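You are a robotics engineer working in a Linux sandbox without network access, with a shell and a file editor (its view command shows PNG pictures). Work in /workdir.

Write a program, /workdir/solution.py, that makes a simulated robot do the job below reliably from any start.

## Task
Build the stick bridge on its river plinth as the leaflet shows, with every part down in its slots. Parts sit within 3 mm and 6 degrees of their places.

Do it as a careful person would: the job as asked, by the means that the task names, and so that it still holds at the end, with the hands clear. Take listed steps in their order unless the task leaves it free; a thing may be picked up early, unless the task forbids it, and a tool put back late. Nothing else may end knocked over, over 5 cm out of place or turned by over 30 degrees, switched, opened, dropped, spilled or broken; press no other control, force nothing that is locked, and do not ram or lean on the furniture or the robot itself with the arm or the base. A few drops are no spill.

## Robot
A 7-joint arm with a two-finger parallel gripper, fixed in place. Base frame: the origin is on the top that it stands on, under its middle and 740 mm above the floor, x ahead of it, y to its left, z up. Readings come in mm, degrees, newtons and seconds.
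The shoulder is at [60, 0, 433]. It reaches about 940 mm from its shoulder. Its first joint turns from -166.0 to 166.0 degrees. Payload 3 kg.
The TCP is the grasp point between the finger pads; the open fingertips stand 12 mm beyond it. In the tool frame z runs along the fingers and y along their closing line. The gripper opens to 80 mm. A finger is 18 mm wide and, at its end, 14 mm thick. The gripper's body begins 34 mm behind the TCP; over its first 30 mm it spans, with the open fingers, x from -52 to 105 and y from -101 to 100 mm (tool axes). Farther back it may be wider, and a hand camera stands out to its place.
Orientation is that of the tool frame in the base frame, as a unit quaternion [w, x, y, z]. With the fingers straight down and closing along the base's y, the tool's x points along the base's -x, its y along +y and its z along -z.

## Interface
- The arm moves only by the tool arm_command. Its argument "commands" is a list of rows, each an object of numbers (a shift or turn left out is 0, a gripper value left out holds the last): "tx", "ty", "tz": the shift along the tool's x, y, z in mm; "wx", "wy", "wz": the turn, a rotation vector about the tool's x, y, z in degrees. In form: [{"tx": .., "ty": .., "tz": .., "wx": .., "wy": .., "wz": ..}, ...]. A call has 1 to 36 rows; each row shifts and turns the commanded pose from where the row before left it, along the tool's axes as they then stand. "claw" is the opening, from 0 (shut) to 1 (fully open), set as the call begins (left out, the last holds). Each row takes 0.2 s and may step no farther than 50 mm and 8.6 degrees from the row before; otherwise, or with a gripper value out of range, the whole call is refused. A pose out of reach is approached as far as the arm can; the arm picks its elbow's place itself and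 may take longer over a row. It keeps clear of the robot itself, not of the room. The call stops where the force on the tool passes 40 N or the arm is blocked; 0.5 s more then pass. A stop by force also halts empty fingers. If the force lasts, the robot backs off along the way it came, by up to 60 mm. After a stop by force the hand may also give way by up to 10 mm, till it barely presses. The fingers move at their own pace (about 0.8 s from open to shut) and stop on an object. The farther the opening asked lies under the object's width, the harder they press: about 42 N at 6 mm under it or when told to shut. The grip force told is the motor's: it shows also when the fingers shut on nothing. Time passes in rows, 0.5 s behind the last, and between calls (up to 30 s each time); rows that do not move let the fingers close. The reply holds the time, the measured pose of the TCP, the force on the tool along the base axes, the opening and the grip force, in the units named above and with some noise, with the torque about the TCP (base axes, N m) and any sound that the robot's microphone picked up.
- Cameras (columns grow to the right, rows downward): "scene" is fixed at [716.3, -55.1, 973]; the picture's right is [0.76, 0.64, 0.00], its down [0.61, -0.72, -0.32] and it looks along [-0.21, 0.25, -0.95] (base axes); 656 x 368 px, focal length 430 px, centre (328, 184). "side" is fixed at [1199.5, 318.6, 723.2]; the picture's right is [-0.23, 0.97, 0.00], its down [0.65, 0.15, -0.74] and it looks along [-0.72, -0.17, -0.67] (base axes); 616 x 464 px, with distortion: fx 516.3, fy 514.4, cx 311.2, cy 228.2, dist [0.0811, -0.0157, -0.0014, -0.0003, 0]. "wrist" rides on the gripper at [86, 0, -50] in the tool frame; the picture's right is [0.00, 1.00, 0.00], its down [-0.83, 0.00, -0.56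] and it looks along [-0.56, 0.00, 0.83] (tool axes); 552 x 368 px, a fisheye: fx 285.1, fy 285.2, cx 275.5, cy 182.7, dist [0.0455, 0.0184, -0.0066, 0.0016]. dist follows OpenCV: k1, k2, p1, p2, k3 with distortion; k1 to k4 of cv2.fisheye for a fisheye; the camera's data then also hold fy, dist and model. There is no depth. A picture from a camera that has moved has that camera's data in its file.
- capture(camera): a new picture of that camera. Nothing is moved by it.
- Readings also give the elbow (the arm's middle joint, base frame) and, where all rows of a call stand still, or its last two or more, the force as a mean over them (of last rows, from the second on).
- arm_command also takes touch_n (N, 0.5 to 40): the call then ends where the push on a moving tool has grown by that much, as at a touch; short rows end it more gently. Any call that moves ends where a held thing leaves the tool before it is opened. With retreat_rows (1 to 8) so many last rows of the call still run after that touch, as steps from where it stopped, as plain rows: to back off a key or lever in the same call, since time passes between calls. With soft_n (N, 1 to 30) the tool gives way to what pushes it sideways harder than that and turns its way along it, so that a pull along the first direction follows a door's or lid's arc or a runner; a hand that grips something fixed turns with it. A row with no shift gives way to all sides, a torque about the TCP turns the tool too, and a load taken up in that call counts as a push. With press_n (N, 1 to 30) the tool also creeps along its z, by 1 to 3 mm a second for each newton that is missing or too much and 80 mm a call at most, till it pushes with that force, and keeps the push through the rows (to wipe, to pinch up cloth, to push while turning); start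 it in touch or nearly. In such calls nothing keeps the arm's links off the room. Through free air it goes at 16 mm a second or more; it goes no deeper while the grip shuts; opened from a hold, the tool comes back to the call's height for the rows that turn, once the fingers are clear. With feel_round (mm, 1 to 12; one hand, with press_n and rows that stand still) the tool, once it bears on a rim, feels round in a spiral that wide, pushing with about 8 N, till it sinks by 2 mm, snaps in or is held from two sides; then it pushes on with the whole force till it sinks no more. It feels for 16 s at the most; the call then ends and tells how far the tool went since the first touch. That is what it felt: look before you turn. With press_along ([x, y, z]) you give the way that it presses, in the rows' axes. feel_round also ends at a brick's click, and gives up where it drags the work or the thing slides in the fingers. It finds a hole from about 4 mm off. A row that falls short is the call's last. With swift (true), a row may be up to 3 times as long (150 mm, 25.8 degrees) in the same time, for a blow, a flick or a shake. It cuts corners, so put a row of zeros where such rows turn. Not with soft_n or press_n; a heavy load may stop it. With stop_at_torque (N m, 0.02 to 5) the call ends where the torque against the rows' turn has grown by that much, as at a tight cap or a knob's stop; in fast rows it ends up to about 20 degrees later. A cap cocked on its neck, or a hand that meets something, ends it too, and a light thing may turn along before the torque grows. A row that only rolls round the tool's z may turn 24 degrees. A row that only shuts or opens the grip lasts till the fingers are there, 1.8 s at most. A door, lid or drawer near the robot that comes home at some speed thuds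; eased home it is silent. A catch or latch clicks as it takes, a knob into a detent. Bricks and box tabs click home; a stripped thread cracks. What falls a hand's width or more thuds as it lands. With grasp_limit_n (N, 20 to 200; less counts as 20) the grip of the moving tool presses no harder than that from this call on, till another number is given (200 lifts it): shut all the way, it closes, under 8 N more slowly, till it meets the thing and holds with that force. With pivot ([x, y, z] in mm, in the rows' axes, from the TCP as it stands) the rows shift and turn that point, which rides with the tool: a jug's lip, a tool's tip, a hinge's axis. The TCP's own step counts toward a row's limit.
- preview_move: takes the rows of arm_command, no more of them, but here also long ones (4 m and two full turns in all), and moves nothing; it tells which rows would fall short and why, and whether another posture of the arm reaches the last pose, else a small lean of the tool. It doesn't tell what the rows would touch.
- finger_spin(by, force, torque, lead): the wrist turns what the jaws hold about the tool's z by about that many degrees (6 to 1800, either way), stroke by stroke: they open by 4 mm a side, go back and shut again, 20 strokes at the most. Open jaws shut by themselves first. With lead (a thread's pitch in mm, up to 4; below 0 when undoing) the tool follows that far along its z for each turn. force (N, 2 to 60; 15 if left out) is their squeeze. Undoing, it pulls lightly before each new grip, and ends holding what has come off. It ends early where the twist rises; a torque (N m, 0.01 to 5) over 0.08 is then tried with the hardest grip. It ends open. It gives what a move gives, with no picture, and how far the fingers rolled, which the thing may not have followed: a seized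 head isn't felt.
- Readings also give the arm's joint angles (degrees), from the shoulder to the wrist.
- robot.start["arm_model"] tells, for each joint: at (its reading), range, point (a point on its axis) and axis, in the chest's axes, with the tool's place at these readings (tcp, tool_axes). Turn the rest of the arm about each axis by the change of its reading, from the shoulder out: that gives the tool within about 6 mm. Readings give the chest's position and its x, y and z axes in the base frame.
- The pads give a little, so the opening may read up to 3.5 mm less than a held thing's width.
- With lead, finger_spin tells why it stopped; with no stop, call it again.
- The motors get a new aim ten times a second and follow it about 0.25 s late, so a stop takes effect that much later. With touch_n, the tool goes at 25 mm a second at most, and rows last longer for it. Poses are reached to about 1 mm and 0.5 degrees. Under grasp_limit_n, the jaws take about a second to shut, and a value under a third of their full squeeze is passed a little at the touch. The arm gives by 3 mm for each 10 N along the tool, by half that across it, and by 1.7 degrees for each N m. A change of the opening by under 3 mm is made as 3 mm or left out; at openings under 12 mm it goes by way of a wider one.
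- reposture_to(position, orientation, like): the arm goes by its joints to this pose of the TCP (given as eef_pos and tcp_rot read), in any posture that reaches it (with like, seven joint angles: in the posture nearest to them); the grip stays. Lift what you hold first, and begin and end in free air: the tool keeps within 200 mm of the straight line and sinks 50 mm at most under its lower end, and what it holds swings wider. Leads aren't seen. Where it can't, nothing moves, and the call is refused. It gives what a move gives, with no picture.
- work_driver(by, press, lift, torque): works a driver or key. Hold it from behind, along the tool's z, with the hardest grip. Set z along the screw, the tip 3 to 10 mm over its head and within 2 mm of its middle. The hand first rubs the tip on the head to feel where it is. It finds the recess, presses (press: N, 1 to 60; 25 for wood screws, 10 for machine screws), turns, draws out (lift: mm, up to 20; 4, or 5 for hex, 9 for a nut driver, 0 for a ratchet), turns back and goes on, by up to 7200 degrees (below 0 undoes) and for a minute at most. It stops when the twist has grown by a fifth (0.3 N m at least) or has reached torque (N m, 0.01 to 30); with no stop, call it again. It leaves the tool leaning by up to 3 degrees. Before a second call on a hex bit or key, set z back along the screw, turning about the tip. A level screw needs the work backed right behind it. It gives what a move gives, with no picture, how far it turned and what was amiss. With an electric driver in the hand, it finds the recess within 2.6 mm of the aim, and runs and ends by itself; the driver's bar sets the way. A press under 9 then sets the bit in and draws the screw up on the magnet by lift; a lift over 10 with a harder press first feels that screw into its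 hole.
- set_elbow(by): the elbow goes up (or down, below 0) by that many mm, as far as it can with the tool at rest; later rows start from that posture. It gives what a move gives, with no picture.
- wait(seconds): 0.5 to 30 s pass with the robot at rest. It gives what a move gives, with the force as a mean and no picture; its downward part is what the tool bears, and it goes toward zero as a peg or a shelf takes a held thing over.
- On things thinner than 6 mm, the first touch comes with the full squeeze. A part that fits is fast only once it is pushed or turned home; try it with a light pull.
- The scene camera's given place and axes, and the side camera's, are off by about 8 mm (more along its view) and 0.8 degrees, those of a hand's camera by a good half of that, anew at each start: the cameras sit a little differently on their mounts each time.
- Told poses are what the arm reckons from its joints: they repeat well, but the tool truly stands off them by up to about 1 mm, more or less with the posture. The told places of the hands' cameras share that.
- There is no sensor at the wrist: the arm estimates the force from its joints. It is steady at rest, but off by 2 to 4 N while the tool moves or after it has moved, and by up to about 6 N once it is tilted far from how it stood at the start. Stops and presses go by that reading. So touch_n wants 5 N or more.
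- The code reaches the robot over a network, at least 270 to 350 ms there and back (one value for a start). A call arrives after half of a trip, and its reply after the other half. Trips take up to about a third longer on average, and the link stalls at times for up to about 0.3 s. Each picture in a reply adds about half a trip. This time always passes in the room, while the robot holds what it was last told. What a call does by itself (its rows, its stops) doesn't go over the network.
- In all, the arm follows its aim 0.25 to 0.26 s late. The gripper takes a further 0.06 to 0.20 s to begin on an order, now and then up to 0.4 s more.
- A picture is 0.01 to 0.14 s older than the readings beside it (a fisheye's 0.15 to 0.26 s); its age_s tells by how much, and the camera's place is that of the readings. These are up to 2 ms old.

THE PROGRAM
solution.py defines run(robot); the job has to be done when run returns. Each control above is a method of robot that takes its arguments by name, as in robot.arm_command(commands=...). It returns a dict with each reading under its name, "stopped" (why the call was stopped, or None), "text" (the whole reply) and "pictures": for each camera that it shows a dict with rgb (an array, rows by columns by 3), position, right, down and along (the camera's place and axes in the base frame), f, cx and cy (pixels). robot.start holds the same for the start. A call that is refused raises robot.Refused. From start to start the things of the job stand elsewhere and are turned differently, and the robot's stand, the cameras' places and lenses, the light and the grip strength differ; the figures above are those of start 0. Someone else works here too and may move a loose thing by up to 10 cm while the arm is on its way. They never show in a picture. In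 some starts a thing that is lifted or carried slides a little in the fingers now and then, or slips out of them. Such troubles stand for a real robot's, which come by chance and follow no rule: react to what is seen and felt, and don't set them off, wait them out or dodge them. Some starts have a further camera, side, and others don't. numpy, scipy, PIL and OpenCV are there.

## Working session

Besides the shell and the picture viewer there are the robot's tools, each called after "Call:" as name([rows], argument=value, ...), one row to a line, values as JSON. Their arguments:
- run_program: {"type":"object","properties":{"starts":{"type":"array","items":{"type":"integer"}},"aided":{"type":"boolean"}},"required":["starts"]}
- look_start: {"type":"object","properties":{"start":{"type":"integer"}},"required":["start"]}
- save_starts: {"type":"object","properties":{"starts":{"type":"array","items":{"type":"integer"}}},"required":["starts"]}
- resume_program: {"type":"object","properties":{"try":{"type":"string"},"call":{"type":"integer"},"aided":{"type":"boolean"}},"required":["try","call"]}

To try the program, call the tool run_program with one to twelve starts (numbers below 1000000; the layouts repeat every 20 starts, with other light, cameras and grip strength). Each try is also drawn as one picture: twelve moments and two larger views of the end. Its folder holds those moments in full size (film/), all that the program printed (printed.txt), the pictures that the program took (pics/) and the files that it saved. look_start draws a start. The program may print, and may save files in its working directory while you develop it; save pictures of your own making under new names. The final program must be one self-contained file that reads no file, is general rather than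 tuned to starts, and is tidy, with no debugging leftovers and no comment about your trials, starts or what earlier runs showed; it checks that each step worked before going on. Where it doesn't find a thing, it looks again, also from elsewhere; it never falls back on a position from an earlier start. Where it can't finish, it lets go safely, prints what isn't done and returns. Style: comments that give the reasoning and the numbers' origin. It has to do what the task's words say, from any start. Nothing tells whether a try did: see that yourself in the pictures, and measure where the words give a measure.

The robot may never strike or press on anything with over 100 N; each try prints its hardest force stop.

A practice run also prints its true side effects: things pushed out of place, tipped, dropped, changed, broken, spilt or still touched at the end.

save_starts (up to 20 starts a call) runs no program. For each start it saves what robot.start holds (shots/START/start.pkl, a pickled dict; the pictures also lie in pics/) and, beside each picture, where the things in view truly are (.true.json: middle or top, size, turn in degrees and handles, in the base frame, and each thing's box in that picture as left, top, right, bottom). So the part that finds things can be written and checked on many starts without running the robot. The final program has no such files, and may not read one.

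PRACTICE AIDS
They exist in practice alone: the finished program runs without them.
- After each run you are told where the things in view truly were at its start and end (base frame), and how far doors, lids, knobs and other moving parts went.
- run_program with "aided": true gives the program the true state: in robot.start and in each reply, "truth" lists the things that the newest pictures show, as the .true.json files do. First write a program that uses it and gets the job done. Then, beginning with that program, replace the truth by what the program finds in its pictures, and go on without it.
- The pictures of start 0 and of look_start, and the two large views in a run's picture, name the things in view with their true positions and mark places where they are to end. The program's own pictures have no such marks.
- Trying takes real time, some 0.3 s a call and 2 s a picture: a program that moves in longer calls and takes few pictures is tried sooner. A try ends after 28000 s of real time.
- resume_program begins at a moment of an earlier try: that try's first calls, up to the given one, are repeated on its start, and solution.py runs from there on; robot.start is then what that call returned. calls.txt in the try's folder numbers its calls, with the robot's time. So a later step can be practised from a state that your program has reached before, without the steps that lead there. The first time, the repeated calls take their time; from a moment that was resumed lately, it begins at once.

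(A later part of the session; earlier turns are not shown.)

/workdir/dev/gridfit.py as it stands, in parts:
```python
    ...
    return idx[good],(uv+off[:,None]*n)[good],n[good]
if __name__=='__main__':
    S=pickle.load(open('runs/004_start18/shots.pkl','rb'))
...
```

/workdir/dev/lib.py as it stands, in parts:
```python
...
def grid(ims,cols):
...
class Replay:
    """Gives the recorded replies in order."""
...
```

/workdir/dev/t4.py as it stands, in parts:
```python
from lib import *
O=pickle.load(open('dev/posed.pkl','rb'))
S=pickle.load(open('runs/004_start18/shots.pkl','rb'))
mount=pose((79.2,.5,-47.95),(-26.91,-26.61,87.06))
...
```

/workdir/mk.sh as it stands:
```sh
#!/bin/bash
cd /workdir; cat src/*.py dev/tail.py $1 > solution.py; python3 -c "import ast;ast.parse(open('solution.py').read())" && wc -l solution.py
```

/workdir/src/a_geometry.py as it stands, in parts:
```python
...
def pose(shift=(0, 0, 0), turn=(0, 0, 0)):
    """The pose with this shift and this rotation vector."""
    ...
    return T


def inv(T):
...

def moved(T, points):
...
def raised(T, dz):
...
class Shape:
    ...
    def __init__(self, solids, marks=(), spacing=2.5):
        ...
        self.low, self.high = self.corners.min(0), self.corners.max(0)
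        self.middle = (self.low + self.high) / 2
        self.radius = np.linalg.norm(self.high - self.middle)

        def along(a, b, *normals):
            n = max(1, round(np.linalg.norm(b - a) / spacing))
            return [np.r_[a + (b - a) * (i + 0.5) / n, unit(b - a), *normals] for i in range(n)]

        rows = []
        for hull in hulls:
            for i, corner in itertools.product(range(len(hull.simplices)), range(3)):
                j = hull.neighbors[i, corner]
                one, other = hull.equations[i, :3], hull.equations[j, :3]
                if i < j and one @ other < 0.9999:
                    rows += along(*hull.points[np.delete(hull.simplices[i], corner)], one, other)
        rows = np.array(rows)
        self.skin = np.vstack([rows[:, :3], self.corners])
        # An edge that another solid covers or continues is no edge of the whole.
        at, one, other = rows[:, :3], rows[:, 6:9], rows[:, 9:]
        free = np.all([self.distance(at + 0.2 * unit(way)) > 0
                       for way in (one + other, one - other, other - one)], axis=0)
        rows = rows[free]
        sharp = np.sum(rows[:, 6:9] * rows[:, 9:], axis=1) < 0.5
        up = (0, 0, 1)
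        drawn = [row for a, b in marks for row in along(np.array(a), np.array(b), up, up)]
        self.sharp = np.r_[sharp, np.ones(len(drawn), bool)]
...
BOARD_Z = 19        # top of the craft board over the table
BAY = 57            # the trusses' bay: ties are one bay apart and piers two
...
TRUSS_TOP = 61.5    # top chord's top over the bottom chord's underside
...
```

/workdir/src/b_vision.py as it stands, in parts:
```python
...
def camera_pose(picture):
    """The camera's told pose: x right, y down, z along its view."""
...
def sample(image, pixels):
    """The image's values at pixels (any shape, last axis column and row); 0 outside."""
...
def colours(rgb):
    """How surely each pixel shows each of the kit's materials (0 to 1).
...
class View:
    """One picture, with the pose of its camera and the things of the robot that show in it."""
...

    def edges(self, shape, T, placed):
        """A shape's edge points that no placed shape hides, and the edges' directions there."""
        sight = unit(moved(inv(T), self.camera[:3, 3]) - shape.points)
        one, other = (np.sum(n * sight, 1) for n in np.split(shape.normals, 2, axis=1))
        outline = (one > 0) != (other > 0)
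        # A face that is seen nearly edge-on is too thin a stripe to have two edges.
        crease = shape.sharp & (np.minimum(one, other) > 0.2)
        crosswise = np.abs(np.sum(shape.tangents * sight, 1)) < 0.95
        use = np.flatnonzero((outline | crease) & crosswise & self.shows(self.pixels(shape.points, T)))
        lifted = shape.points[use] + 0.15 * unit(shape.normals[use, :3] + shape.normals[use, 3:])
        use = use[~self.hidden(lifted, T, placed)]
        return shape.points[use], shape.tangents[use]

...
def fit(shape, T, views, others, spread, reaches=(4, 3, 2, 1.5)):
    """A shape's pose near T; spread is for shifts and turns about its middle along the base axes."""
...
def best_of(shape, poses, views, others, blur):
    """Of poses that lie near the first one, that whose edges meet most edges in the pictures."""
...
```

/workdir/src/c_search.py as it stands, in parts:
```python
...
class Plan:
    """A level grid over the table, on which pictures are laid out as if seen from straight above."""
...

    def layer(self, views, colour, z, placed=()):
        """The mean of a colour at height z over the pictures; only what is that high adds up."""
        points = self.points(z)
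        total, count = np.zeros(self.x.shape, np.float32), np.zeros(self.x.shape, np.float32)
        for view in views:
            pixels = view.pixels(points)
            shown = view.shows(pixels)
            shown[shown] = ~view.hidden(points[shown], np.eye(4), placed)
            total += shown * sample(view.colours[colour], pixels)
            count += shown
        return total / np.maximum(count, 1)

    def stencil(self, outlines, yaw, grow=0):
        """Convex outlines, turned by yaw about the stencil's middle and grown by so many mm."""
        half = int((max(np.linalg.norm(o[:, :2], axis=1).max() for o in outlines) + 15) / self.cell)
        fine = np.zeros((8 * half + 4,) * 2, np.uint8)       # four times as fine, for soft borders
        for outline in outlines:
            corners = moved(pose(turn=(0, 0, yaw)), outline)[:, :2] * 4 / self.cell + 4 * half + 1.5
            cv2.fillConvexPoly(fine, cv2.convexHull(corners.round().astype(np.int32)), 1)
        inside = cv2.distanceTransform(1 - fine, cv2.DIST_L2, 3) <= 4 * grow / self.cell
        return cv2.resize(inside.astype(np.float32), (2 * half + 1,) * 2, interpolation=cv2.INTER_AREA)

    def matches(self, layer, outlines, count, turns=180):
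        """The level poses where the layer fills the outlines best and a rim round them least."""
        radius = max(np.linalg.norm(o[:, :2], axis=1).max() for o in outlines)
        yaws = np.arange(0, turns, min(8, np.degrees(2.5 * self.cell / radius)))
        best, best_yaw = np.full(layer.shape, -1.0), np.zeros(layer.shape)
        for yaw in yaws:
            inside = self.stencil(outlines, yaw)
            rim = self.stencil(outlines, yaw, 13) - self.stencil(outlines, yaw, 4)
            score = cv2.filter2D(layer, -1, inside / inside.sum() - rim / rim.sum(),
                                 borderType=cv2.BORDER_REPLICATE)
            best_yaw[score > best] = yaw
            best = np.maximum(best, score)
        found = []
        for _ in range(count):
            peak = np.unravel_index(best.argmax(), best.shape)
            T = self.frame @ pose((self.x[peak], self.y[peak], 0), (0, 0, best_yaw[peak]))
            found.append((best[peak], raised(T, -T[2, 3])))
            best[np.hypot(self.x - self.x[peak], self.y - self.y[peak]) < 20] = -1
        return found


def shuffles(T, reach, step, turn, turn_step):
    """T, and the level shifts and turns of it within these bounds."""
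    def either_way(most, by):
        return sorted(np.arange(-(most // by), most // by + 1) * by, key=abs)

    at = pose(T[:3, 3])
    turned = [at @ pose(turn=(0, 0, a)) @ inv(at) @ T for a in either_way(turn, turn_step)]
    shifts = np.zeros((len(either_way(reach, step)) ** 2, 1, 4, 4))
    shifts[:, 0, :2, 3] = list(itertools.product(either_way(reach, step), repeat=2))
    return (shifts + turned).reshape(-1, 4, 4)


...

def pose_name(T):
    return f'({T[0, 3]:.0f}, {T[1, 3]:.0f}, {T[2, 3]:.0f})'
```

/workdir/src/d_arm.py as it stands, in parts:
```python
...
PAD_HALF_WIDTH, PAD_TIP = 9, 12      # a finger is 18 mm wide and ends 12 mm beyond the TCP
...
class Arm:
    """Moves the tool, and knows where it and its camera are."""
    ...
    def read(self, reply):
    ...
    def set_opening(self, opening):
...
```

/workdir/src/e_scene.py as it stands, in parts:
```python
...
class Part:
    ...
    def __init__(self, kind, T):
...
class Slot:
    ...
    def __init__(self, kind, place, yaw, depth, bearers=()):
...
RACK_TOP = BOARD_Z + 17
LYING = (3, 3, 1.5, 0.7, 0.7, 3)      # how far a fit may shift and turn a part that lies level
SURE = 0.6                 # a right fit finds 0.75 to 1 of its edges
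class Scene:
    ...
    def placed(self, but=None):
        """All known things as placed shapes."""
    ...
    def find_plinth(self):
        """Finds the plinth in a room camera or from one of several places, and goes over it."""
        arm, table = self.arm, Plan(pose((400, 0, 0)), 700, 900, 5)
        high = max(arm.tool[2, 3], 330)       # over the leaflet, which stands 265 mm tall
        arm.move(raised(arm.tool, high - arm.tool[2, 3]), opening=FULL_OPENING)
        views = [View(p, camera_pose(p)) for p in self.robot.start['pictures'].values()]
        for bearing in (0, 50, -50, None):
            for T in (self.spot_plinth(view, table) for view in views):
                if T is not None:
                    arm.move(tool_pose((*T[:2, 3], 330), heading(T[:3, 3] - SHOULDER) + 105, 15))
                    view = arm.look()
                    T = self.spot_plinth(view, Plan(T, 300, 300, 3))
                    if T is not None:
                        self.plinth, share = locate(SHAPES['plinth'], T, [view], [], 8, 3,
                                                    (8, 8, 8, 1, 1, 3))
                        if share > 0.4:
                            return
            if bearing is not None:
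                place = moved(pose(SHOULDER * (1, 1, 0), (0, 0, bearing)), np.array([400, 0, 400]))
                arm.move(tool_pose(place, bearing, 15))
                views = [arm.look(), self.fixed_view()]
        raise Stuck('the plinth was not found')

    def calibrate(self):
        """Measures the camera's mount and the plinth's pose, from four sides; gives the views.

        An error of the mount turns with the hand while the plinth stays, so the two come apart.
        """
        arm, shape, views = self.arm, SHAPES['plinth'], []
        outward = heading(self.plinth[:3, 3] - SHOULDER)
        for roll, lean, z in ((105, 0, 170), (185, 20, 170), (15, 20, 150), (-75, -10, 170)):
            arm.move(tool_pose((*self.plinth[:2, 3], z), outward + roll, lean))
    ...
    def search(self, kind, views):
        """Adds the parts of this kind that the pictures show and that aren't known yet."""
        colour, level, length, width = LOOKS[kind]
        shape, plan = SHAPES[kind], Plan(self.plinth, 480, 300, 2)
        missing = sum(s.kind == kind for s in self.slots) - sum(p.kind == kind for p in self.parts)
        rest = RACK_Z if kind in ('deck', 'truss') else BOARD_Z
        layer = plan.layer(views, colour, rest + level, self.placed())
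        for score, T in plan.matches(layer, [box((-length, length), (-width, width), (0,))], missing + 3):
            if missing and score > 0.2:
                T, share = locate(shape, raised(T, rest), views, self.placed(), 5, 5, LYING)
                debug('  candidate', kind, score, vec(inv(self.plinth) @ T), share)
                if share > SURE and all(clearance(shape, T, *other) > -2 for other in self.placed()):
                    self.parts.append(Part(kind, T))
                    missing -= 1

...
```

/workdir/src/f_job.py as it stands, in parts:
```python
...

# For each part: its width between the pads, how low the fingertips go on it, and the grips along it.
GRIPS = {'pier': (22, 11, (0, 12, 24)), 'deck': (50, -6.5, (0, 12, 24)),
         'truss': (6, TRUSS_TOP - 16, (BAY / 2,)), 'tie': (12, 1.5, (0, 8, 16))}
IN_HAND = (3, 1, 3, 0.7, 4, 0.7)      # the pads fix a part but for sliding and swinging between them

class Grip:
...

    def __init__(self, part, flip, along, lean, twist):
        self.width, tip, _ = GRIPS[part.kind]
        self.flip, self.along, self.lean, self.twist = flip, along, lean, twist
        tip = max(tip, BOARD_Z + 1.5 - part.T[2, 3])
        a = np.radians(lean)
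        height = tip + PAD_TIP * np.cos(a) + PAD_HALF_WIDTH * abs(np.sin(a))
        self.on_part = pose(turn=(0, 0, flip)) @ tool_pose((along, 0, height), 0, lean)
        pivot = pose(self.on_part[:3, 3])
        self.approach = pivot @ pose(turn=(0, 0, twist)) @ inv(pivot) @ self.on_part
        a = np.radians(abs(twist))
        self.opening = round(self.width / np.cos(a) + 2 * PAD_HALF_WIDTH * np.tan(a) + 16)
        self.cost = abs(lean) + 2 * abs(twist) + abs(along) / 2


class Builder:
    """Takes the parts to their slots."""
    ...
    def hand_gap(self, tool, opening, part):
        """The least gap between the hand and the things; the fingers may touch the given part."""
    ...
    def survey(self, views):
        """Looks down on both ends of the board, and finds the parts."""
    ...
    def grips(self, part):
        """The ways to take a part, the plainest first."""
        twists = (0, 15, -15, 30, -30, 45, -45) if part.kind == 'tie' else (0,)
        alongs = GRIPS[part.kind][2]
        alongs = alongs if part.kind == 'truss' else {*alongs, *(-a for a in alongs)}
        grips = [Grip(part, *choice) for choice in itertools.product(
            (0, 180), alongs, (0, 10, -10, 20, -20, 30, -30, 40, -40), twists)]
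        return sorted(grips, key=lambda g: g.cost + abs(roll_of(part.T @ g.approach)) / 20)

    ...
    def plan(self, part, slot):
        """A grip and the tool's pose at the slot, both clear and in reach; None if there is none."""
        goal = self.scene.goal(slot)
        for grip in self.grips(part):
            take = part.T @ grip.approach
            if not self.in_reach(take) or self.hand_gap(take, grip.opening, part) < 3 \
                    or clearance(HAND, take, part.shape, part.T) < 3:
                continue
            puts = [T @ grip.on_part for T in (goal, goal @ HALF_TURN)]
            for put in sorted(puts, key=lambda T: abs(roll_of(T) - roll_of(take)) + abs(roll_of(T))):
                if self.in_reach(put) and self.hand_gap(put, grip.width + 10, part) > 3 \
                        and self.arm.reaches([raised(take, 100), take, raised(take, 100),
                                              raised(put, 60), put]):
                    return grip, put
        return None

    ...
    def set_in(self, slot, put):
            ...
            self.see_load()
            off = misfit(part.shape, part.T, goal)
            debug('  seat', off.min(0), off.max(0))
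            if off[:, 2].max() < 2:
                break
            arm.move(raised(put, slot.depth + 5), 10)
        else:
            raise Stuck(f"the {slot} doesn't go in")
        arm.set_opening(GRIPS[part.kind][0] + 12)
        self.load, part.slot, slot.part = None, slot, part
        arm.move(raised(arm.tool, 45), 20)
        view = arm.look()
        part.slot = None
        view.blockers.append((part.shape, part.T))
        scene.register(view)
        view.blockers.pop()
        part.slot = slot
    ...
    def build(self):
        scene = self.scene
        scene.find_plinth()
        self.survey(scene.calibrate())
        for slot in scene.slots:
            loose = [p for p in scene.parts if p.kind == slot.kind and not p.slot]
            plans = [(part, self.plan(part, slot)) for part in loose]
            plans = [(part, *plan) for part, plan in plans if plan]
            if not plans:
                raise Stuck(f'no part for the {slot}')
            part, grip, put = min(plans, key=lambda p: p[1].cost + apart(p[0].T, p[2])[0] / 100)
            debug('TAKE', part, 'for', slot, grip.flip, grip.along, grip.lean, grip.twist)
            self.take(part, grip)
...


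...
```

View /workdir/pics/a.png

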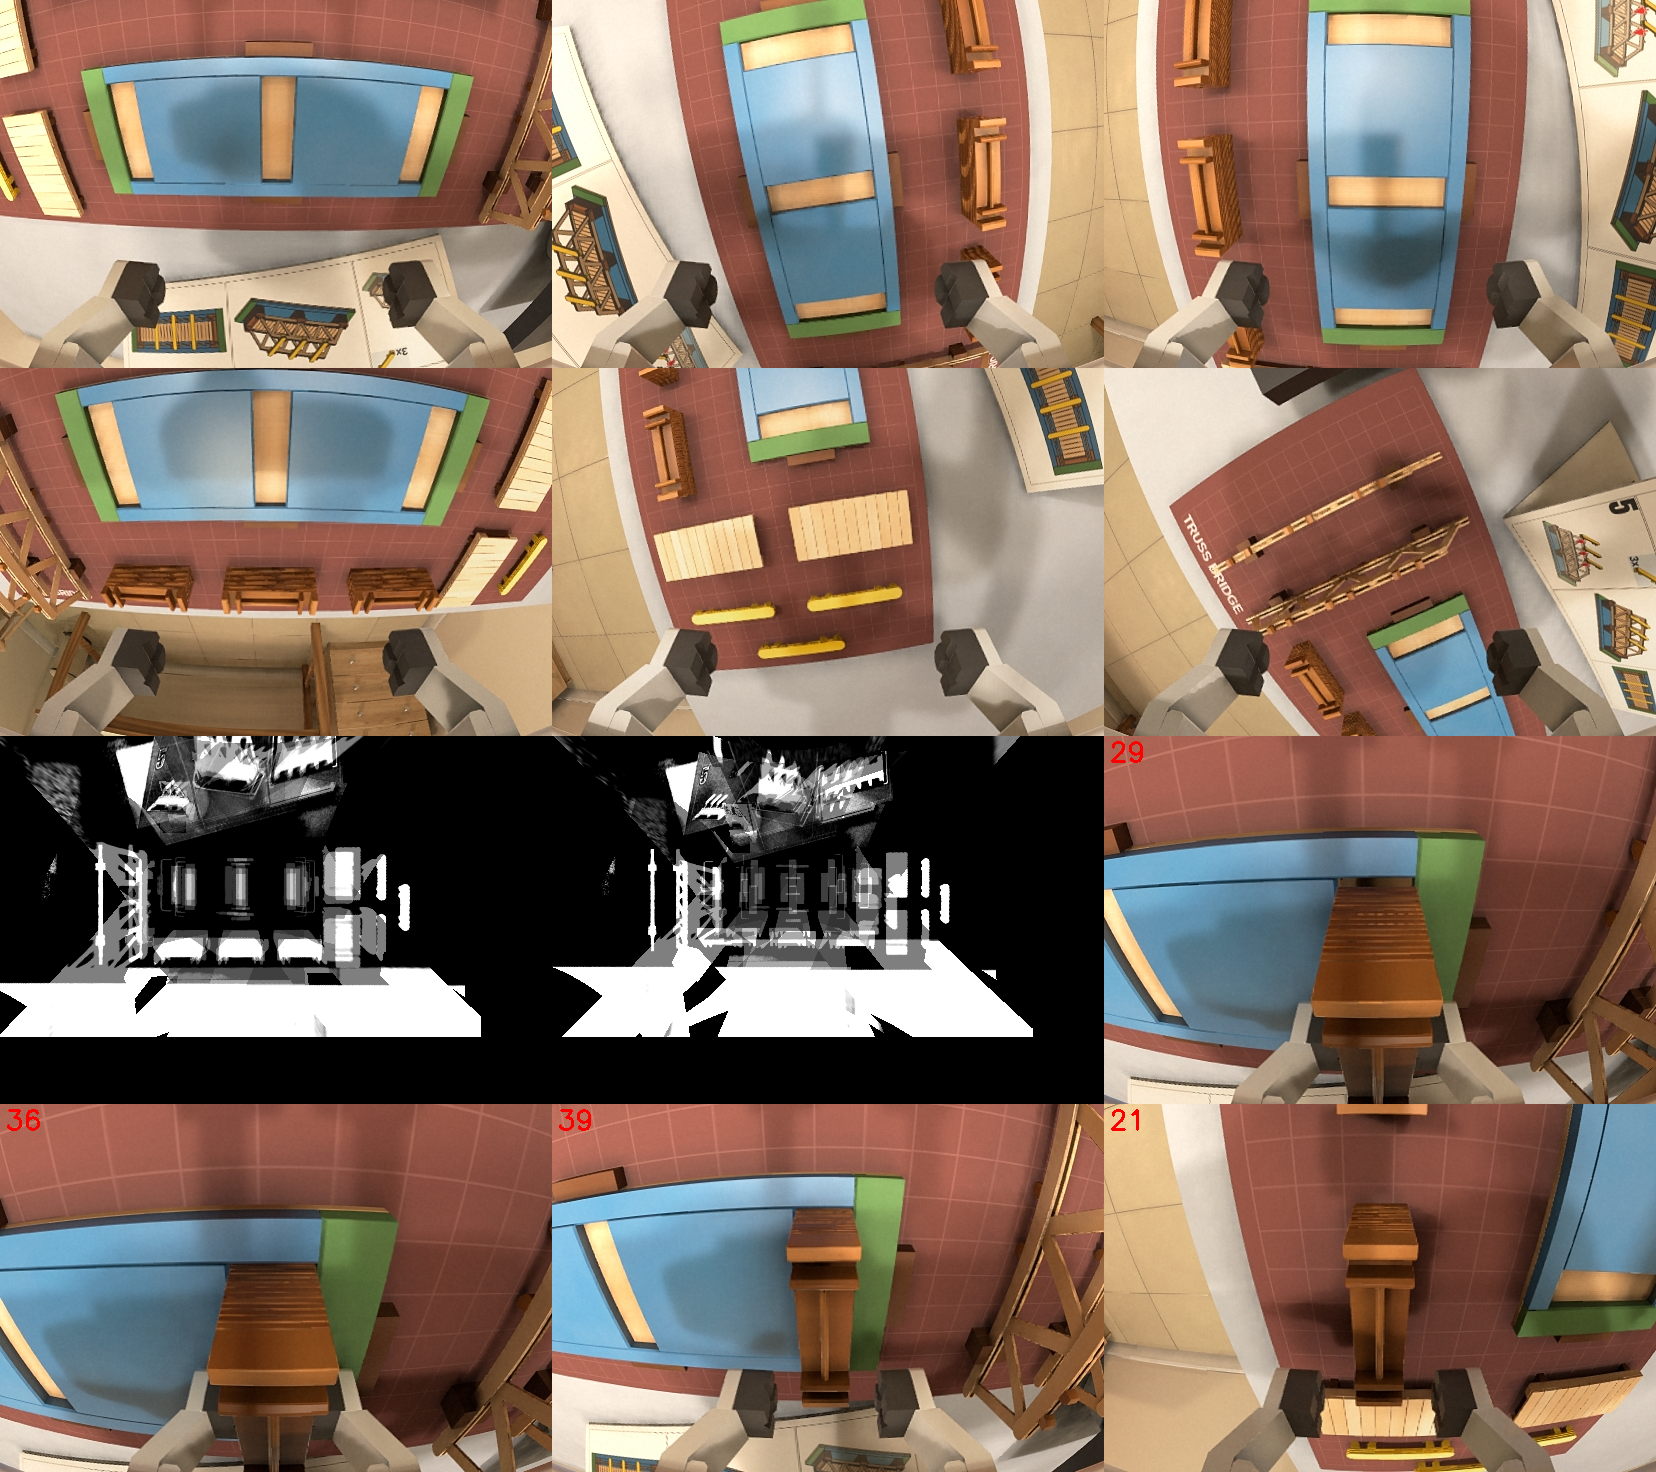

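```bash
cd /workdir && python3 - <<'E'
s=open('src/a_geometry.py').read()
s=s.replace('''        rows = []
        for hull in hulls:
            for i, corner''','''        rows, self.outlines = [], []
        for hull in hulls:
            first = len(rows)
            for i, corner''')
s=s.replace('''one, other)
        rows = np.array(rows)
''','''one, other)
            self.outlines.append(np.vstack([hull.points, np.array(rows[first::4])[:, :3]]))
        rows = np.array(rows)
''')
open('src/a_geometry.py','w').write(s)
s=open('src/b_vision.py').read()
s=s.replace('''    def edges(self, shape''','''    def uncovered(self, placed):
        """A mask of the pixels that show neither the hand nor any of the placed shapes."""
        mask = np.ones(self.rgb.shape[:2], np.uint8)
        for shape, T in [*placed, *self.blockers]:
            for outline in shape.outlines:
                ahead = moved(inv(self.camera) @ T, outline)[:, 2] > 5
                if ahead.sum() > 2:
                    pixels = self.pixels(outline[ahead], T).round().astype(np.int32)
                    cv2.fillConvexPoly(mask, cv2.convexHull(pixels), 0)
        return cv2.erode(mask, np.ones((7, 7), np.uint8))

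    def edges(self, shape''')
open('src/b_vision.py','w').write(s)
s=open('src/c_search.py').read()
old=s[s.index("    def layer("):s.index("    def stencil(")]
new='''    def layer(self, views, colour, z, known=()):
        """Where at height z all pictures that have a say show a colour: the things that high."""
        points = self.points(z)
        least = np.full(self.x.shape, 2, np.float32)
        for view in views:
            pixels = view.pixels(points)
            shown = sample(view.uncovered(known), pixels) > 0
            least[shown] = np.minimum(least, sample(view.colours[colour], pixels))[shown]
        return np.where(least > 1, 0, least)

'''
s=s.replace(old,new)
old=s[s.index("        found = []"):s.index("def shuffles")]
new='''        found = []
        for _ in range(count):
            peak = np.unravel_index(best.argmax(), best.shape)
            T = pose((self.x[peak], self.y[peak], 0), (0, 0, best_yaw[peak]))
            found.append((best[peak], raised(self.frame, -self.frame[2, 3]) @ T))
            along, across, _ = np.abs(moved(inv(T), np.dstack([self.x, self.y, 0 * self.x]))).transpose(2, 0, 1)
            best[(along < 0.7 * radius) & (across < 15)] = -1
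        return found


'''
s=s.replace(old,new)
open('src/c_search.py','w').write(s)
s=open('src/e_scene.py').read()
s=s.replace("layer = plan.layer(views, colour, rest + level, self.placed())","layer = plan.layer(views, colour, rest + level, self.placed()[1:])")
open('src/e_scene.py','w').write(s)
E
cat > dev/t7.py <<'E'
from lib import *
R=Replay(int(sys.argv[1])); b=Builder(R); sc=b.scene
sc.find_plinth(); views=sc.calibrate()
Ls=[]
lay=Plan.layer
def layer(s,*a):
    L=lay(s,*a); Ls.append(np.dstack([(L[::-1]*255).astype(np.uint8)]*3)); return L
Plan.layer=layer
t0=time.time();b.survey(views);print(time.time()-t0)
cv2.imwrite('pics/a.png',grid(Ls,2))
E
python3 dev/t7.py 6
```

```text
calibrated [ 0.3971162   5.07143283  5.0498543   0.12552103  0.34070329 -0.07335688 -2.67738193  5.52261996  0.10881362 -0.07408375  0.05632292  0.21474398] 0.91 (520, -111, 19) 0.12
  candidate tie 0.96 [342.02 -46.05  -1.01  -0.09  -0.3   89.88] 0.84
  candidate tie 0.94 [291.44  19.15   0.52  -0.22  -0.32  89.92] 0.83
  candidate tie 0.85 [ 291.16 -109.47    0.58   -0.05   -0.28   90.02] 0.82
  candidate deck 0.97 [217.75  26.44   8.32  -0.19   0.06  89.82] 0.91
  candidate deck 0.93 [ 217.7  -117.32    8.07    0.28   -0.53   90.16] 0.89
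  candidate pier 0.87 [-119.98 -129.84   -0.39   -0.26    0.05   -0.05] 0.82
  candidate pier 0.83 [ 120.08 -130.48   -0.34   -0.26   -0.17    0.31] 0.84
  candidate pier 0.83 [  -0.06 -130.18   -0.37   -0.51    0.17   -0.22] 0.82
  candidate truss 0.83 [-280.01  -22.26    7.67    0.2    -0.19   90.02] 0.53
  candidate truss 0.66 [ -38.92 -114.67    7.04   -0.94   -0.1    -0.02] 0.26
  candidate truss 0.62 [-479.08 -168.39    7.23    0.4     0.02  179.67] 0.08
  candidate truss 0.61 [-153.6   296.09    8.06    0.1    -0.44   91.15] 0.21
  candidate truss 0.57 [-215.11  -40.16    8.03    0.25   -0.18   90.04] 0.83
parts tie at (862, -156, 18) tie at (811, -91, 19) tie at (811, -220, 20) deck at (738, -84, 27) deck at (738, -228, 27) pier at (400, -241, 19) pier at (640, -241, 19) pier at (520, -241, 19) truss at (305, -152, 27)
3.998931884765625
```

View /workdir/pics/a.png

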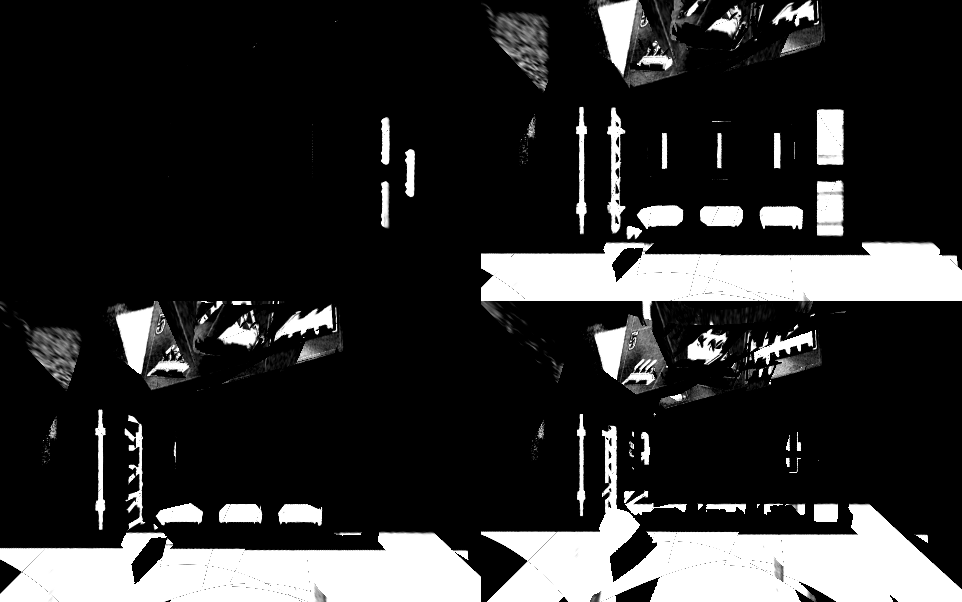

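```bash
cd /workdir && python3 - <<'E'
s=open('src/b_vision.py').read()
s=s.replace("return cv2.erode(mask, np.ones((7, 7), np.uint8))","return cv2.erode(mask, np.ones((7, 7), np.uint8), borderValue=0)")
open('src/b_vision.py','w').write(s)
s=open('src/c_search.py').read()
s=s.replace("inside / inside.sum() - rim / rim.sum(),","inside / inside.sum() - 1.5 * rim / rim.sum(),")
old=s[s.index("def shuffles"):s.index("def pose_name")]
new='''def either_way(most, step):
    """0 first, then steps of this size up to most on both sides."""
    return sorted(np.arange(-(most // step), most // step + 1) * step, key=abs)


def locate(shape, T, views, others, reach, turn, spread):
    """Finds a shape that lies within reach mm and turn degrees of T: its pose and share of edges."""
    step, at = max(reach / 5, 1), pose(moved(T, shape.middle))
    turned = [at @ pose(turn=(0, 0, a)) @ inv(at) @ T
              for a in either_way(turn, np.degrees(step / shape.radius))]
    shifts = [pose((x, y, 0)) for x, y in itertools.product(either_way(reach, step), repeat=2)]
    poses = (np.array(shifts)[:, None] @ turned).reshape(-1, 4, 4)
    return fit(shape, best_of(shape, poses, views, others, 1.5), views, others, spread)


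def pin_down(shape, T, views, others, spread):
    """As locate, for a stencil's match: that of a long part may be far off along its length."""
    T, _ = locate(shape, T, views, others, 5, 5, spread)
    slid = [T @ pose((x, 0, 0)) for x in either_way(0.4 * shape.radius, 1)]
    return fit(shape, best_of(shape, slid, views, others, 1), views, others, spread)


'''
s=s.replace(old,new)
open('src/c_search.py','w').write(s)
s=open('src/e_scene.py').read()
s=s.replace("T, share = locate(shape, raised(T, rest), views, self.placed(), 5, 5, LYING)","T, share = pin_down(shape, raised(T, rest), views, self.placed(), LYING)")
s=s.replace('''                        if share > 0.4:
                            return
''','''                        if share > 0.4:
                            return view
''')
s=s.replace('''    def calibrate(self):''','''    def calibrate(self, overview):''')
s=s.replace('''        for view in views:
            view.camera = view.tool @ arm.mount''','''        views.append(overview)
        for view in views:
            view.camera = view.tool @ arm.mount''')
open('src/e_scene.py','w').write(s)
s=open('src/f_job.py').read()
s=s.replace('''        scene.find_plinth()
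        self.survey(scene.calibrate())''','''        self.survey(scene.calibrate(scene.find_plinth()))''')
s=s.replace('''itertools.product(
            *(sorted(np.arange(-n, n + 1) * by, key=abs) for n, by in ((4, 1.5), (4, 1.5), (6, 1.5))))]''','''itertools.product(
            either_way(6, 1.5), either_way(6, 1.5), either_way(9, 1.5))]''')
open('src/f_job.py','w').write(s)
E
sed -i 's/sc.find_plinth(); views=sc.calibrate()/views=sc.calibrate(sc.find_plinth())/' dev/t7.py; python3 dev/t7.py 6 | tail -9; ./mk.sh
```

```text
  candidate deck 0.98 [217.7   26.47   8.33  -0.28   0.14  89.75] 0.87
  candidate deck 0.93 [ 217.65 -117.22    8.07    0.34   -0.66   90.21] 0.87
  candidate pier 0.99 [  -0.07 -130.3    -0.38   -0.73    0.18   -0.22] 0.81
  candidate pier 0.99 [ 120.03 -130.48   -0.32   -0.37   -0.17    0.27] 0.87
  candidate pier 0.98 [-119.98 -130.05   -0.44   -0.56    0.01    0.07] 0.80
  candidate truss 0.84 [-280.27  -39.94    8.      0.21    0.15   89.99] 0.81
  candidate truss 0.75 [-215.14  -40.04    8.1     0.15   -0.13   90.01] 0.82
parts tie at (862, -156, 18) tie at (812, -91, 19) tie at (811, -220, 19) deck at (738, -84, 27) deck at (738, -228, 27) pier at (520, -241, 19) pier at (640, -241, 19) pier at (400, -241, 19) truss at (240, -152, 27) truss at (305, -152, 27)
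5.582321882247925
1066 solution.py
```

Call:
run_program(starts=[18])

```text
start 18: the program ran to its end; ended at 37 s after 18 calls; force stops 0; side effects: none; picture: runs/007_start18/film.png
truly, at the start (base frame, mm): bridge pier middle [400.0, -241.0, 39.0], turned 90.0 degrees; bridge pier middle [520.0, -241.0, 39.0], turned 90.0 degrees; bridge pier middle [640.0, -241.0, 39.0], turned 90.0 degrees; road deck middle [738.0, -228.0, 31.0], turned 90.0 degrees; road deck middle [738.0, -84.0, 31.0], turned 90.0 degrees; side truss middle [305.0, -151.0, 57.0], turned 90.0 degrees; side truss middle [240.0, -151.0, 57.0], turned 90.0 degrees; cross tie middle [812.0, -221.0, 26.0], turned 0.0 degrees; cross tie middle [812.0, -91.0, 26.0], turned 0.0 degrees; cross tie middle [862.0, -156.0, 26.0], turned 0.0 degrees; stick bridge leaflet middle [506.0, 165.0, 133.0], turned 15.0 degrees; river plinth middle [520.0, -111.0, 25.0], turned 0.0 degrees; red craft board middle [520.0, -156.0, 18.0], turned 0.0 degrees
truly, at the end (base frame, mm): bridge pier middle [400.0, -241.0, 39.0], turned 90.0 degrees; bridge pier middle [520.0, -241.0, 39.0], turned 90.0 degrees; bridge pier middle [640.0, -241.0, 39.0], turned 90.0 degrees; road deck middle [738.0, -228.0, 31.0], turned 90.0 degrees; road deck middle [738.0, -84.0, 31.0], turned 90.0 degrees; side truss middle [305.0, -151.0, 57.0], turned 90.0 degrees; side truss middle [240.0, -151.0, 57.0], turned 90.0 degrees; cross tie middle [812.0, -221.0, 26.0], turned 0.0 degrees; cross tie middle [812.0, -91.0, 26.0], turned 0.0 degrees; cross tie middle [862.0, -156.0, 26.0], turned 0.0 degrees; river plinth middle [520.0, -111.0, 25.0], turned 0.0 degrees; red craft board middle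 [520.0, -156.0, 18.0], turned 0.0 degrees; stick bridge leaflet middle [506.0, 165.0, 133.0], turned 15.0 degrees
[11] calibrated [ 0.5   5.21  5.09  0.15  0.29 -0.   -2.5   6.03  0.08 -0.06  0.03  0.12] 0.92 (520, -111, 19) 0.03
[17]   candidate tie 0.93 [343.34 -45.65  -2.17  -0.44  -0.58  89.92] 0.87
[17]   candidate tie 0.90 [292.53  19.81  -0.87   0.02  -1.    90.11] 0.82
[17]   candidate tie 0.82 [ 291.96 -109.6     0.04   -0.37   -0.96   90.16] 0.85
[17]   candidate deck 0.97 [218.33  26.95   7.67  -0.15   0.09  89.89] 0.90
[17]   candidate deck 0.93 [ 218.29 -117.18    7.52    0.23   -0.81   90.24] 0.89
[17]   candidate pier 0.99 [  -0.   -130.39   -0.45   -0.79    0.17   -0.14] 0.80
[17]   candidate pier 0.99 [ 120.3  -130.61   -0.87   -0.27   -0.13    0.19] 0.84
[17]   candidate pier 0.99 [-120.01 -130.26   -0.41   -0.38    0.14    0.19] 0.82
[17]   candidate truss 0.84 [-279.92  -40.52    8.47    0.3     0.39   89.99] 0.80
[17]   candidate truss 0.76 [-214.82  -40.16    8.3     0.17   -0.15   90.  ] 0.84
[17] parts tie at (863, -157, 17) tie at (813, -91, 18) tie at (812, -221, 19) deck at (738, -84, 27) deck at (738, -228, 27) pier at (520, -242, 19) pier at (640, -242, 18) pier at (400, -242, 19) truss at (240, -152, 28) truss at (305, -151, 28)
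Not done: no part for the pier at (-114, 0, 4) of the plinth
calls 18 pictures 7 previews 2 t [36.8] cpu 7
```

```bash
cd /workdir; cat runs/007*/printed.txt | grep -v candidate | cut -c1-150
```

```text
[11] calibrated [ 0.5   5.21  5.09  0.15  0.29 -0.   -2.5   6.03  0.08 -0.06  0.03  0.12] 0.92 (520, -111, 19) 0.03
[17] parts tie at (863, -157, 17) tie at (813, -91, 18) tie at (812, -221, 19) deck at (738, -84, 27) deck at (738, -228, 27) pier at (520, -242, 19) 
Not done: no part for the pier at (-114, 0, 4) of the plinth
calls 18 pictures 7 previews 2 t [36.8] cpu 7
```

```bash
cd /workdir && cat > dev/t8.py <<'E'
from lib import *
O=pickle.load(open('dev/posed.pkl','rb'))
mount=pose((79.2,.5,-47.95),(-26.91,-26.61,87.06))
def orth(view,org,U,V,u0,u1,v0,v1,s,tick,g=0.5):
    u,v=np.meshgrid(np.arange(u0,u1,1/s),np.arange(v0,v1,1/s))
    P=np.array(org)+u[...,None]*np.array(U)+v[...,None]*np.array(V)
    px=view.pixels(P).astype(np.float32)
    im=cv2.remap(view.picture['rgb'][...,::-1].copy(),px,None,cv2.INTER_CUBIC)
    im=np.clip((im/255.)**g*270,0,255).astype(np.uint8); ov=im.copy()
    for a in range(u0,u1):
        if a%tick==0: cv2.line(ov,(int((a-u0)*s),0),(int((a-u0)*s),9999),(255,255,0),1); [cv2.putText(k,str(a),(int((a-u0)*s)+2,12),0,0.4,(0,0,255),1) for k in(im,ov)]
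    for a in range(v0,v1):
        if a%tick==0: cv2.line(ov,(0,int((a-v0)*s)),(9999,int((a-v0)*s)),(255,255,0),1); [cv2.putText(k,str(a),(2,int((a-v0)*s)-2),0,0.4,(0,0,255),1) for k in(im,ov)]
    return cv2.addWeighted(im,.75,ov,.25,0)
if __name__=='__main__':
    ims=[]
    for i in (23,2):
        v=View(O[i][0],mount)
        ims+=[orth(v,(0,y,0),(1,0,0),(0,0,1),-16,16,-20,18,14,4) for y in(40,-40)]
    S=pickle.load(open('runs/004_start18/shots.pkl','rb'))
    for i in (8,11):
        p=S[i][1]['pictures']['side']; w=S[i][2]
        a=Arm.__new__(Arm); a.read(w)
        v=View(p,inv(a.tool)@camera_pose(p)); print(v.camera[:3,3])
        if abs(v.camera[0,3])>abs(v.camera[1,3]): ims.append(orth(v,(0,0,0),(0,1,0),(0,0,1),-130,130,-150,30,3.4,20,0.9))
        else: ims.append(orth(v,(0,0,0),(1,0,0),(0,0,1),-130,130,-150,30,3.4,20,0.9))
    cv2.imwrite('pics/a.png',grid([np.hstack(ims[:4]),np.hstack(ims[4:])],1))
E
python3 dev/t8.py
```

```text
[ 255.10276923 -698.87892112 -557.22107888]
[-700.30326416 -253.56302171 -556.2271858 ]
```

View /workdir/pics/a.png

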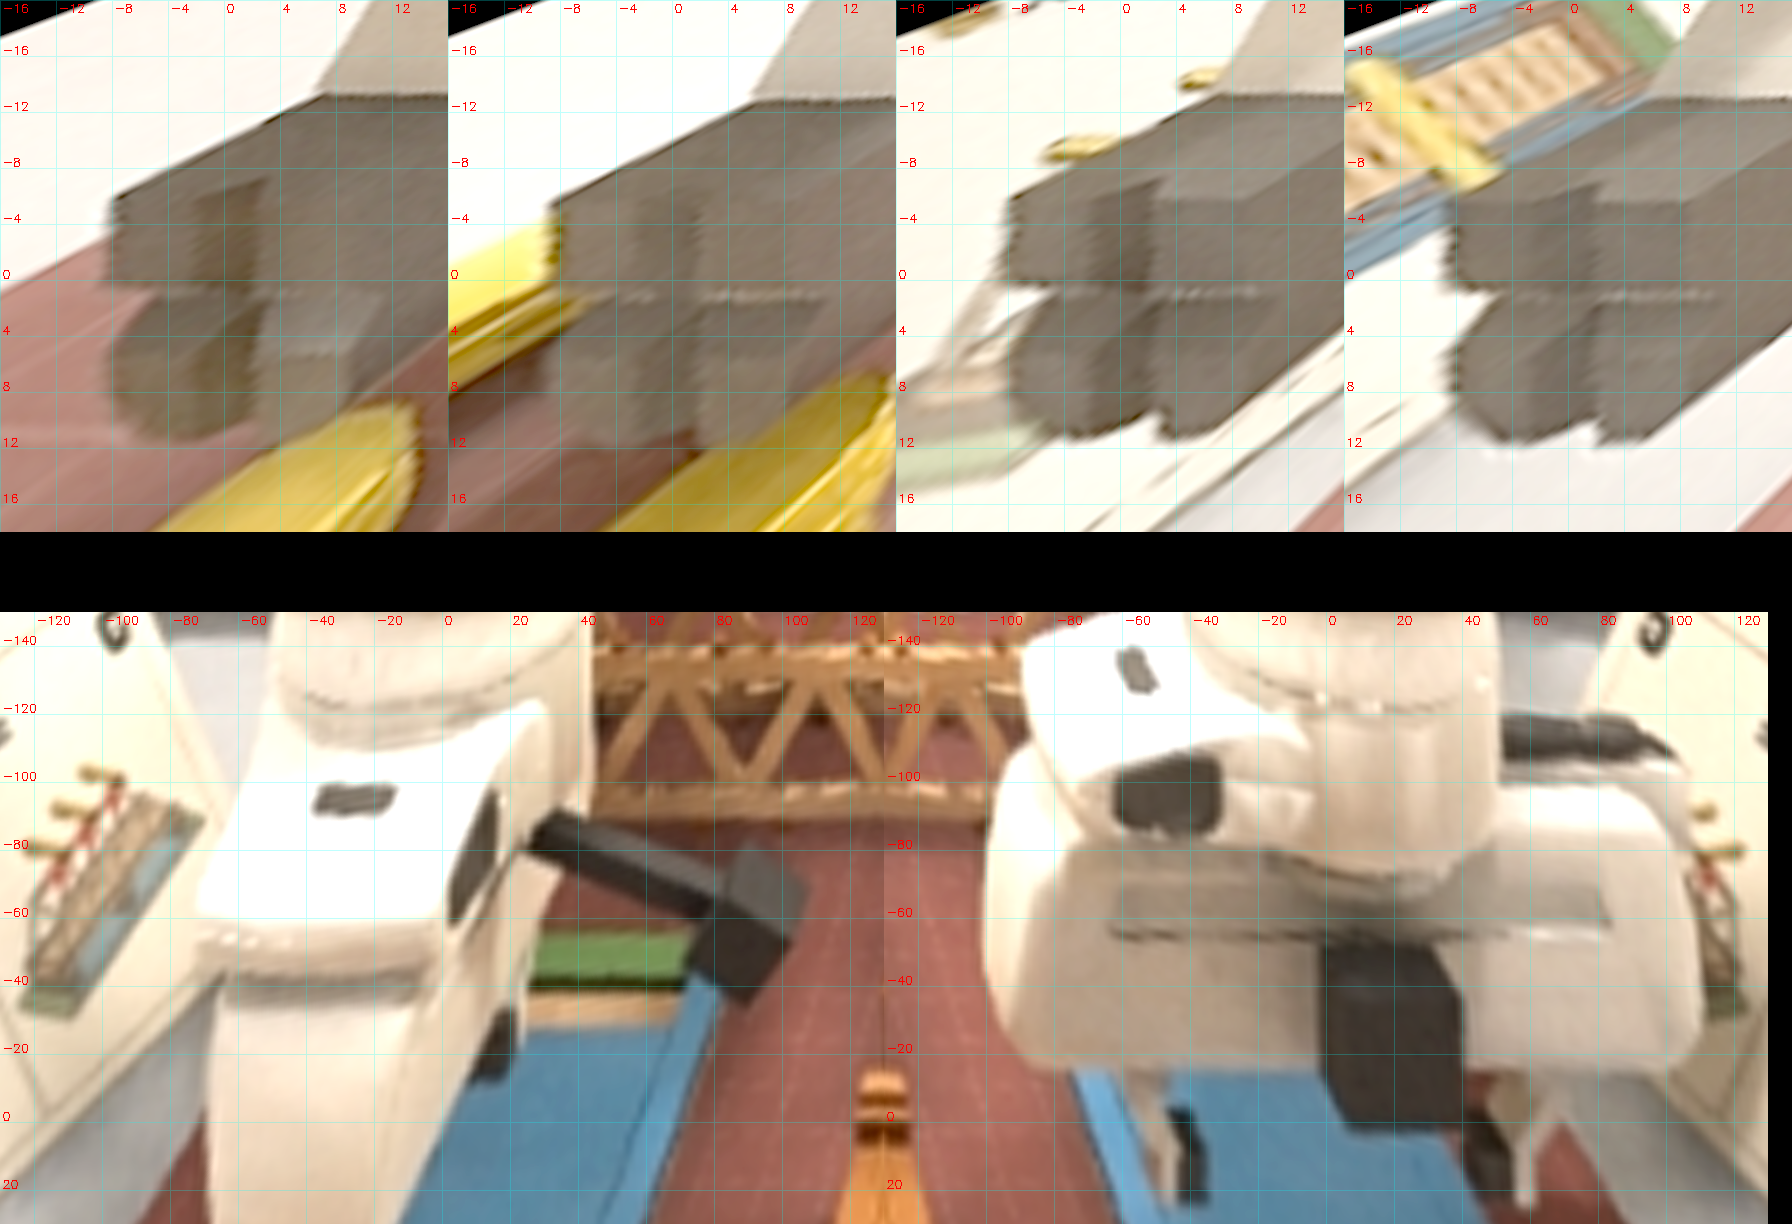

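```bash
cd /workdir && python3 - <<'E'
s=open('src/f_job.py').read()
old=s[s.index("# For each part: its width"):s.index("IN_HAND =")]
new='''# Each pad touches with two rows of lands, 0.5 to 6.5 and 10.5 to 17.5 mm above the fingertip. A hold
# is a place along a part and the height of the fingertips on it, chosen so that the lands meet wood:
# a pier by its body, or high by its posts where the hand must pass over a truss; a truss between its
# lugs, so far toward the camera that this sees the bottom chord past the end of the top one.
HOLDS = {'pier': [(0, 11.5), (15, 11.5), (-15, 11.5), (33, 28), (-33, 28)],
         'deck': [(0, -4.5), (15, -4.5), (-15, -4.5), (30, -4.5), (-30, -4.5)],
         'truss': [(-BAY / 2, TRUSS_TOP - 13), (BAY / 2 + 1, TRUSS_TOP - 13)],
         'tie': [(0, 5), (10, 5), (-10, 5)]}
'''
s=s.replace(old,new)
old=s[s.index("    def __init__(self, part, flip"):s.index("        height = tip + PAD_TIP")]
new='''    def __init__(self, part, flip, hold, lean, twist):
        self.width = np.ptp(part.shape.corners[:, 1])
        along, tip = hold
        self.flip, self.along, self.lean, self.twist = flip, along, lean, twist
        tip = max(tip - abs(lean) / 12, BOARD_Z + 2 - part.T[2, 3])
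        a = np.radians(lean)
'''
s=s.replace(old,new)
s=s.replace('''        alongs = GRIPS[part.kind][2]
        alongs = alongs if part.kind == 'truss' else {*alongs, *(-a for a in alongs)}
''','')
s=s.replace("(0, 180), alongs, (0, 10,","(0, 180), HOLDS[part.kind], (0, 10,")
s=s.replace("self.cost = abs(lean) + 2 * abs(twist) + abs(along) / 2","self.cost = abs(lean) + 2 * abs(twist) + 6 * HOLDS[part.kind].index(hold)")
s=s.replace("arm.set_opening(GRIPS[part.kind][0] + 12)","arm.set_opening(arm.opening + 12)")
s=s.replace("grip.opening, part) < 3","grip.opening, part) < 2.5").replace("grip.width + 10, part) > 3","grip.width + 10, part) > 2.5")
s=s.replace("self.hand_gap(put, grip.width + 10","self.hand_gap(put, round(grip.width) + 12")
open('src/f_job.py','w').write(s)
s=open('src/e_scene.py').read()
s=s.replace("LYING = (3, 3, 1.5, 0.7, 0.7, 3) ","LYING = (3, 3, 0.3, 0.2, 0.2, 3) ")
open('src/e_scene.py','w').write(s)
E
./mk.sh
```

```text
1070 solution.py
```

Call:
run_program(starts=[18])

```text
start 18: the program ran to its end; ended at 167 s after 138 calls; force stops 0; side effects: none; picture: runs/008_start18/film.png
truly, at the start (base frame, mm): bridge pier middle [400.0, -241.0, 39.0], turned 90.0 degrees; bridge pier middle [520.0, -241.0, 39.0], turned 90.0 degrees; bridge pier middle [640.0, -241.0, 39.0], turned 90.0 degrees; road deck middle [738.0, -228.0, 31.0], turned 90.0 degrees; road deck middle [738.0, -84.0, 31.0], turned 90.0 degrees; side truss middle [305.0, -151.0, 57.0], turned 90.0 degrees; side truss middle [240.0, -151.0, 57.0], turned 90.0 degrees; cross tie middle [812.0, -221.0, 26.0], turned 0.0 degrees; cross tie middle [812.0, -91.0, 26.0], turned 0.0 degrees; cross tie middle [862.0, -156.0, 26.0], turned 0.0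 degrees; stick bridge leaflet middle [506.0, 165.0, 133.0], turned 15.0 degrees; river plinth middle [520.0, -111.0, 25.0], turned 0.0 degrees; red craft board middle [520.0, -156.0, 18.0], turned 0.0 degrees
truly, at the end (base frame, mm): bridge pier middle [406.0, -112.0, 43.0], turned -180.0 degrees; bridge pier middle [520.0, -112.0, 43.0], turned -180.0 degrees; bridge pier middle [634.0, -112.0, 43.0], turned -180.0 degrees; road deck middle [738.0, -228.0, 31.0], turned 90.0 degrees; road deck middle [462.0, -112.0, 57.0], turned 0.0 degrees; side truss middle [305.0, -151.0, 57.0], turned 90.0 degrees; side truss middle [240.0, -151.0, 57.0], turned 90.0 degrees; cross tie middle [812.0, -221.0, 26.0], turned 0.0 degrees; cross tie middle [812.0, -91.0, 26.0], turned 0.0 degrees; cross tie middle [862.0, -156.0, 26.0], turned 0.0 degrees; red craft board middle [520.0, -156.0, 18.0], turned 0.0 degrees; river plinth middle [520.0, -112.0, 25.0], turned 0.0 degrees
 in hand [-0.07 -0.07 -0.03  0.1  -0.13  0.13] search [-0.  0.  0.  0.  0.  0.] 0.96
[82]   seat [-0.04  0.18 -0.01] [0.12 0.27 0.11]
[85]   registered [ 0.37 -0.13 -0.11  0.01 -0.02  0.24] 0.80
[85]   placed pier at (0, 0, 4) of the plinth [ 0.06  0.05 -0.34 -0.09 -0.19  0.01] 0.90
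[86] TAKE pier at (641, -241, 19) for pier at (114, 0, 4) of the plinth 0 0 0 0
[89]   close look [-0.03 -0.42  0.2   0.01 -0.19 -0.26] 0.97
[97]   gripped 21.50
[101]   registered [ 0.49 -0.07  0.49  0.   -0.08  0.2 ] 0.94
[101]   in hand [-1.82 -0.18 -0.79 -0.36 -1.74  0.13] search [-3.  -0.   1.5 -0.   0.  -0. ] 0.77
[103]   registered [ 0.23 -0.04  0.44  0.01 -0.07  0.2 ] 0.91
[103]   in hand [ 1.56 -0.08 -0.47  0.33  0.91 -0.6 ] search [1.5 0.  0.  0.  1.5 0. ] 0.94
[108]      ! arm_command stopped in row 1: the force on the tool changed by as much as was asked; the commanded pose now lies on the row's line, as far along as the tool got 
[108]   pushed to [ 0.43 -0.41 -0.48 -0.07 -0.22 -0.17]
[109]   registered [ 0.57 -0.63  0.58  0.02 -0.05  0.13] 0.93
[109]   in hand [ 0.16  0.    0.35 -0.03 -0.14 -0.05] search [ 0.  -0.   1.5 -0.   1.5 -0. ] 0.95
[109]   seat [-0.12 -0.16 -0.34] [0.28 0.22 0.35]
[112]   registered [ 0.42 -0.69  0.45 -0.03 -0.02  0.12] 0.80
[112]   placed pier at (114, 0, 4) of the plinth [ 0.19  0.01 -0.59  0.03 -0.25  0.25] 0.93
[114] TAKE deck at (739, -83, 26) for deck at (-57, 0, 34) of the plinth 0 0 0 0
[117]   close look [-0.    0.25  0.64  0.01  0.11  0.04] 0.92
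[123]   gripped 49.80
[127]   registered [-0.12 -0.3   0.36  0.07  0.    0.15] 0.69
[127]   in hand [ 0.3   0.08 -0.56  0.12 -0.15 -0.08] search [ 0.  0. -0. -0. -0. -0.] 0.89
[129]      ! arm_command stopped in row 1: the force on the tool changed by as much as was asked; the commanded pose now lies on the row's line, as far along as the tool got 
[129]   pushed to [-0.56 -0.3  -0.04  0.21 -0.05 -0.1 ]
[130]   registered [ 0.02 -0.75  0.38  0.04  0.    0.19] 0.65
[130]   in hand [ 0.05 -0.1  -0.12 -0.35  0.02 -0.03] search [ 0.  0.  0. -0. -0. -0.] 0.94
[130]   seat [0.36 0.03 0.03] [0.4  0.13 0.25]
[133]   registered [ 0.15 -0.7   0.23  0.07 -0.04  0.12] 0.89
[133]   placed deck at (-57, 0, 34) of the plinth [ 0.19  0.18  0.46  0.29 -0.18  0.1 ] 0.91
[134] TAKE deck at (739, -228, 27) for deck at (57, 0, 34) of the plinth 0 0 0 0
[137]   close look [-0.27  1.47  0.38  0.01 -0.21 -0.21] 0.50
Not done: the deck at (739, -228, 27) is gone
calls 138 pictures 29 previews 11 t [166.8] cpu 7
```

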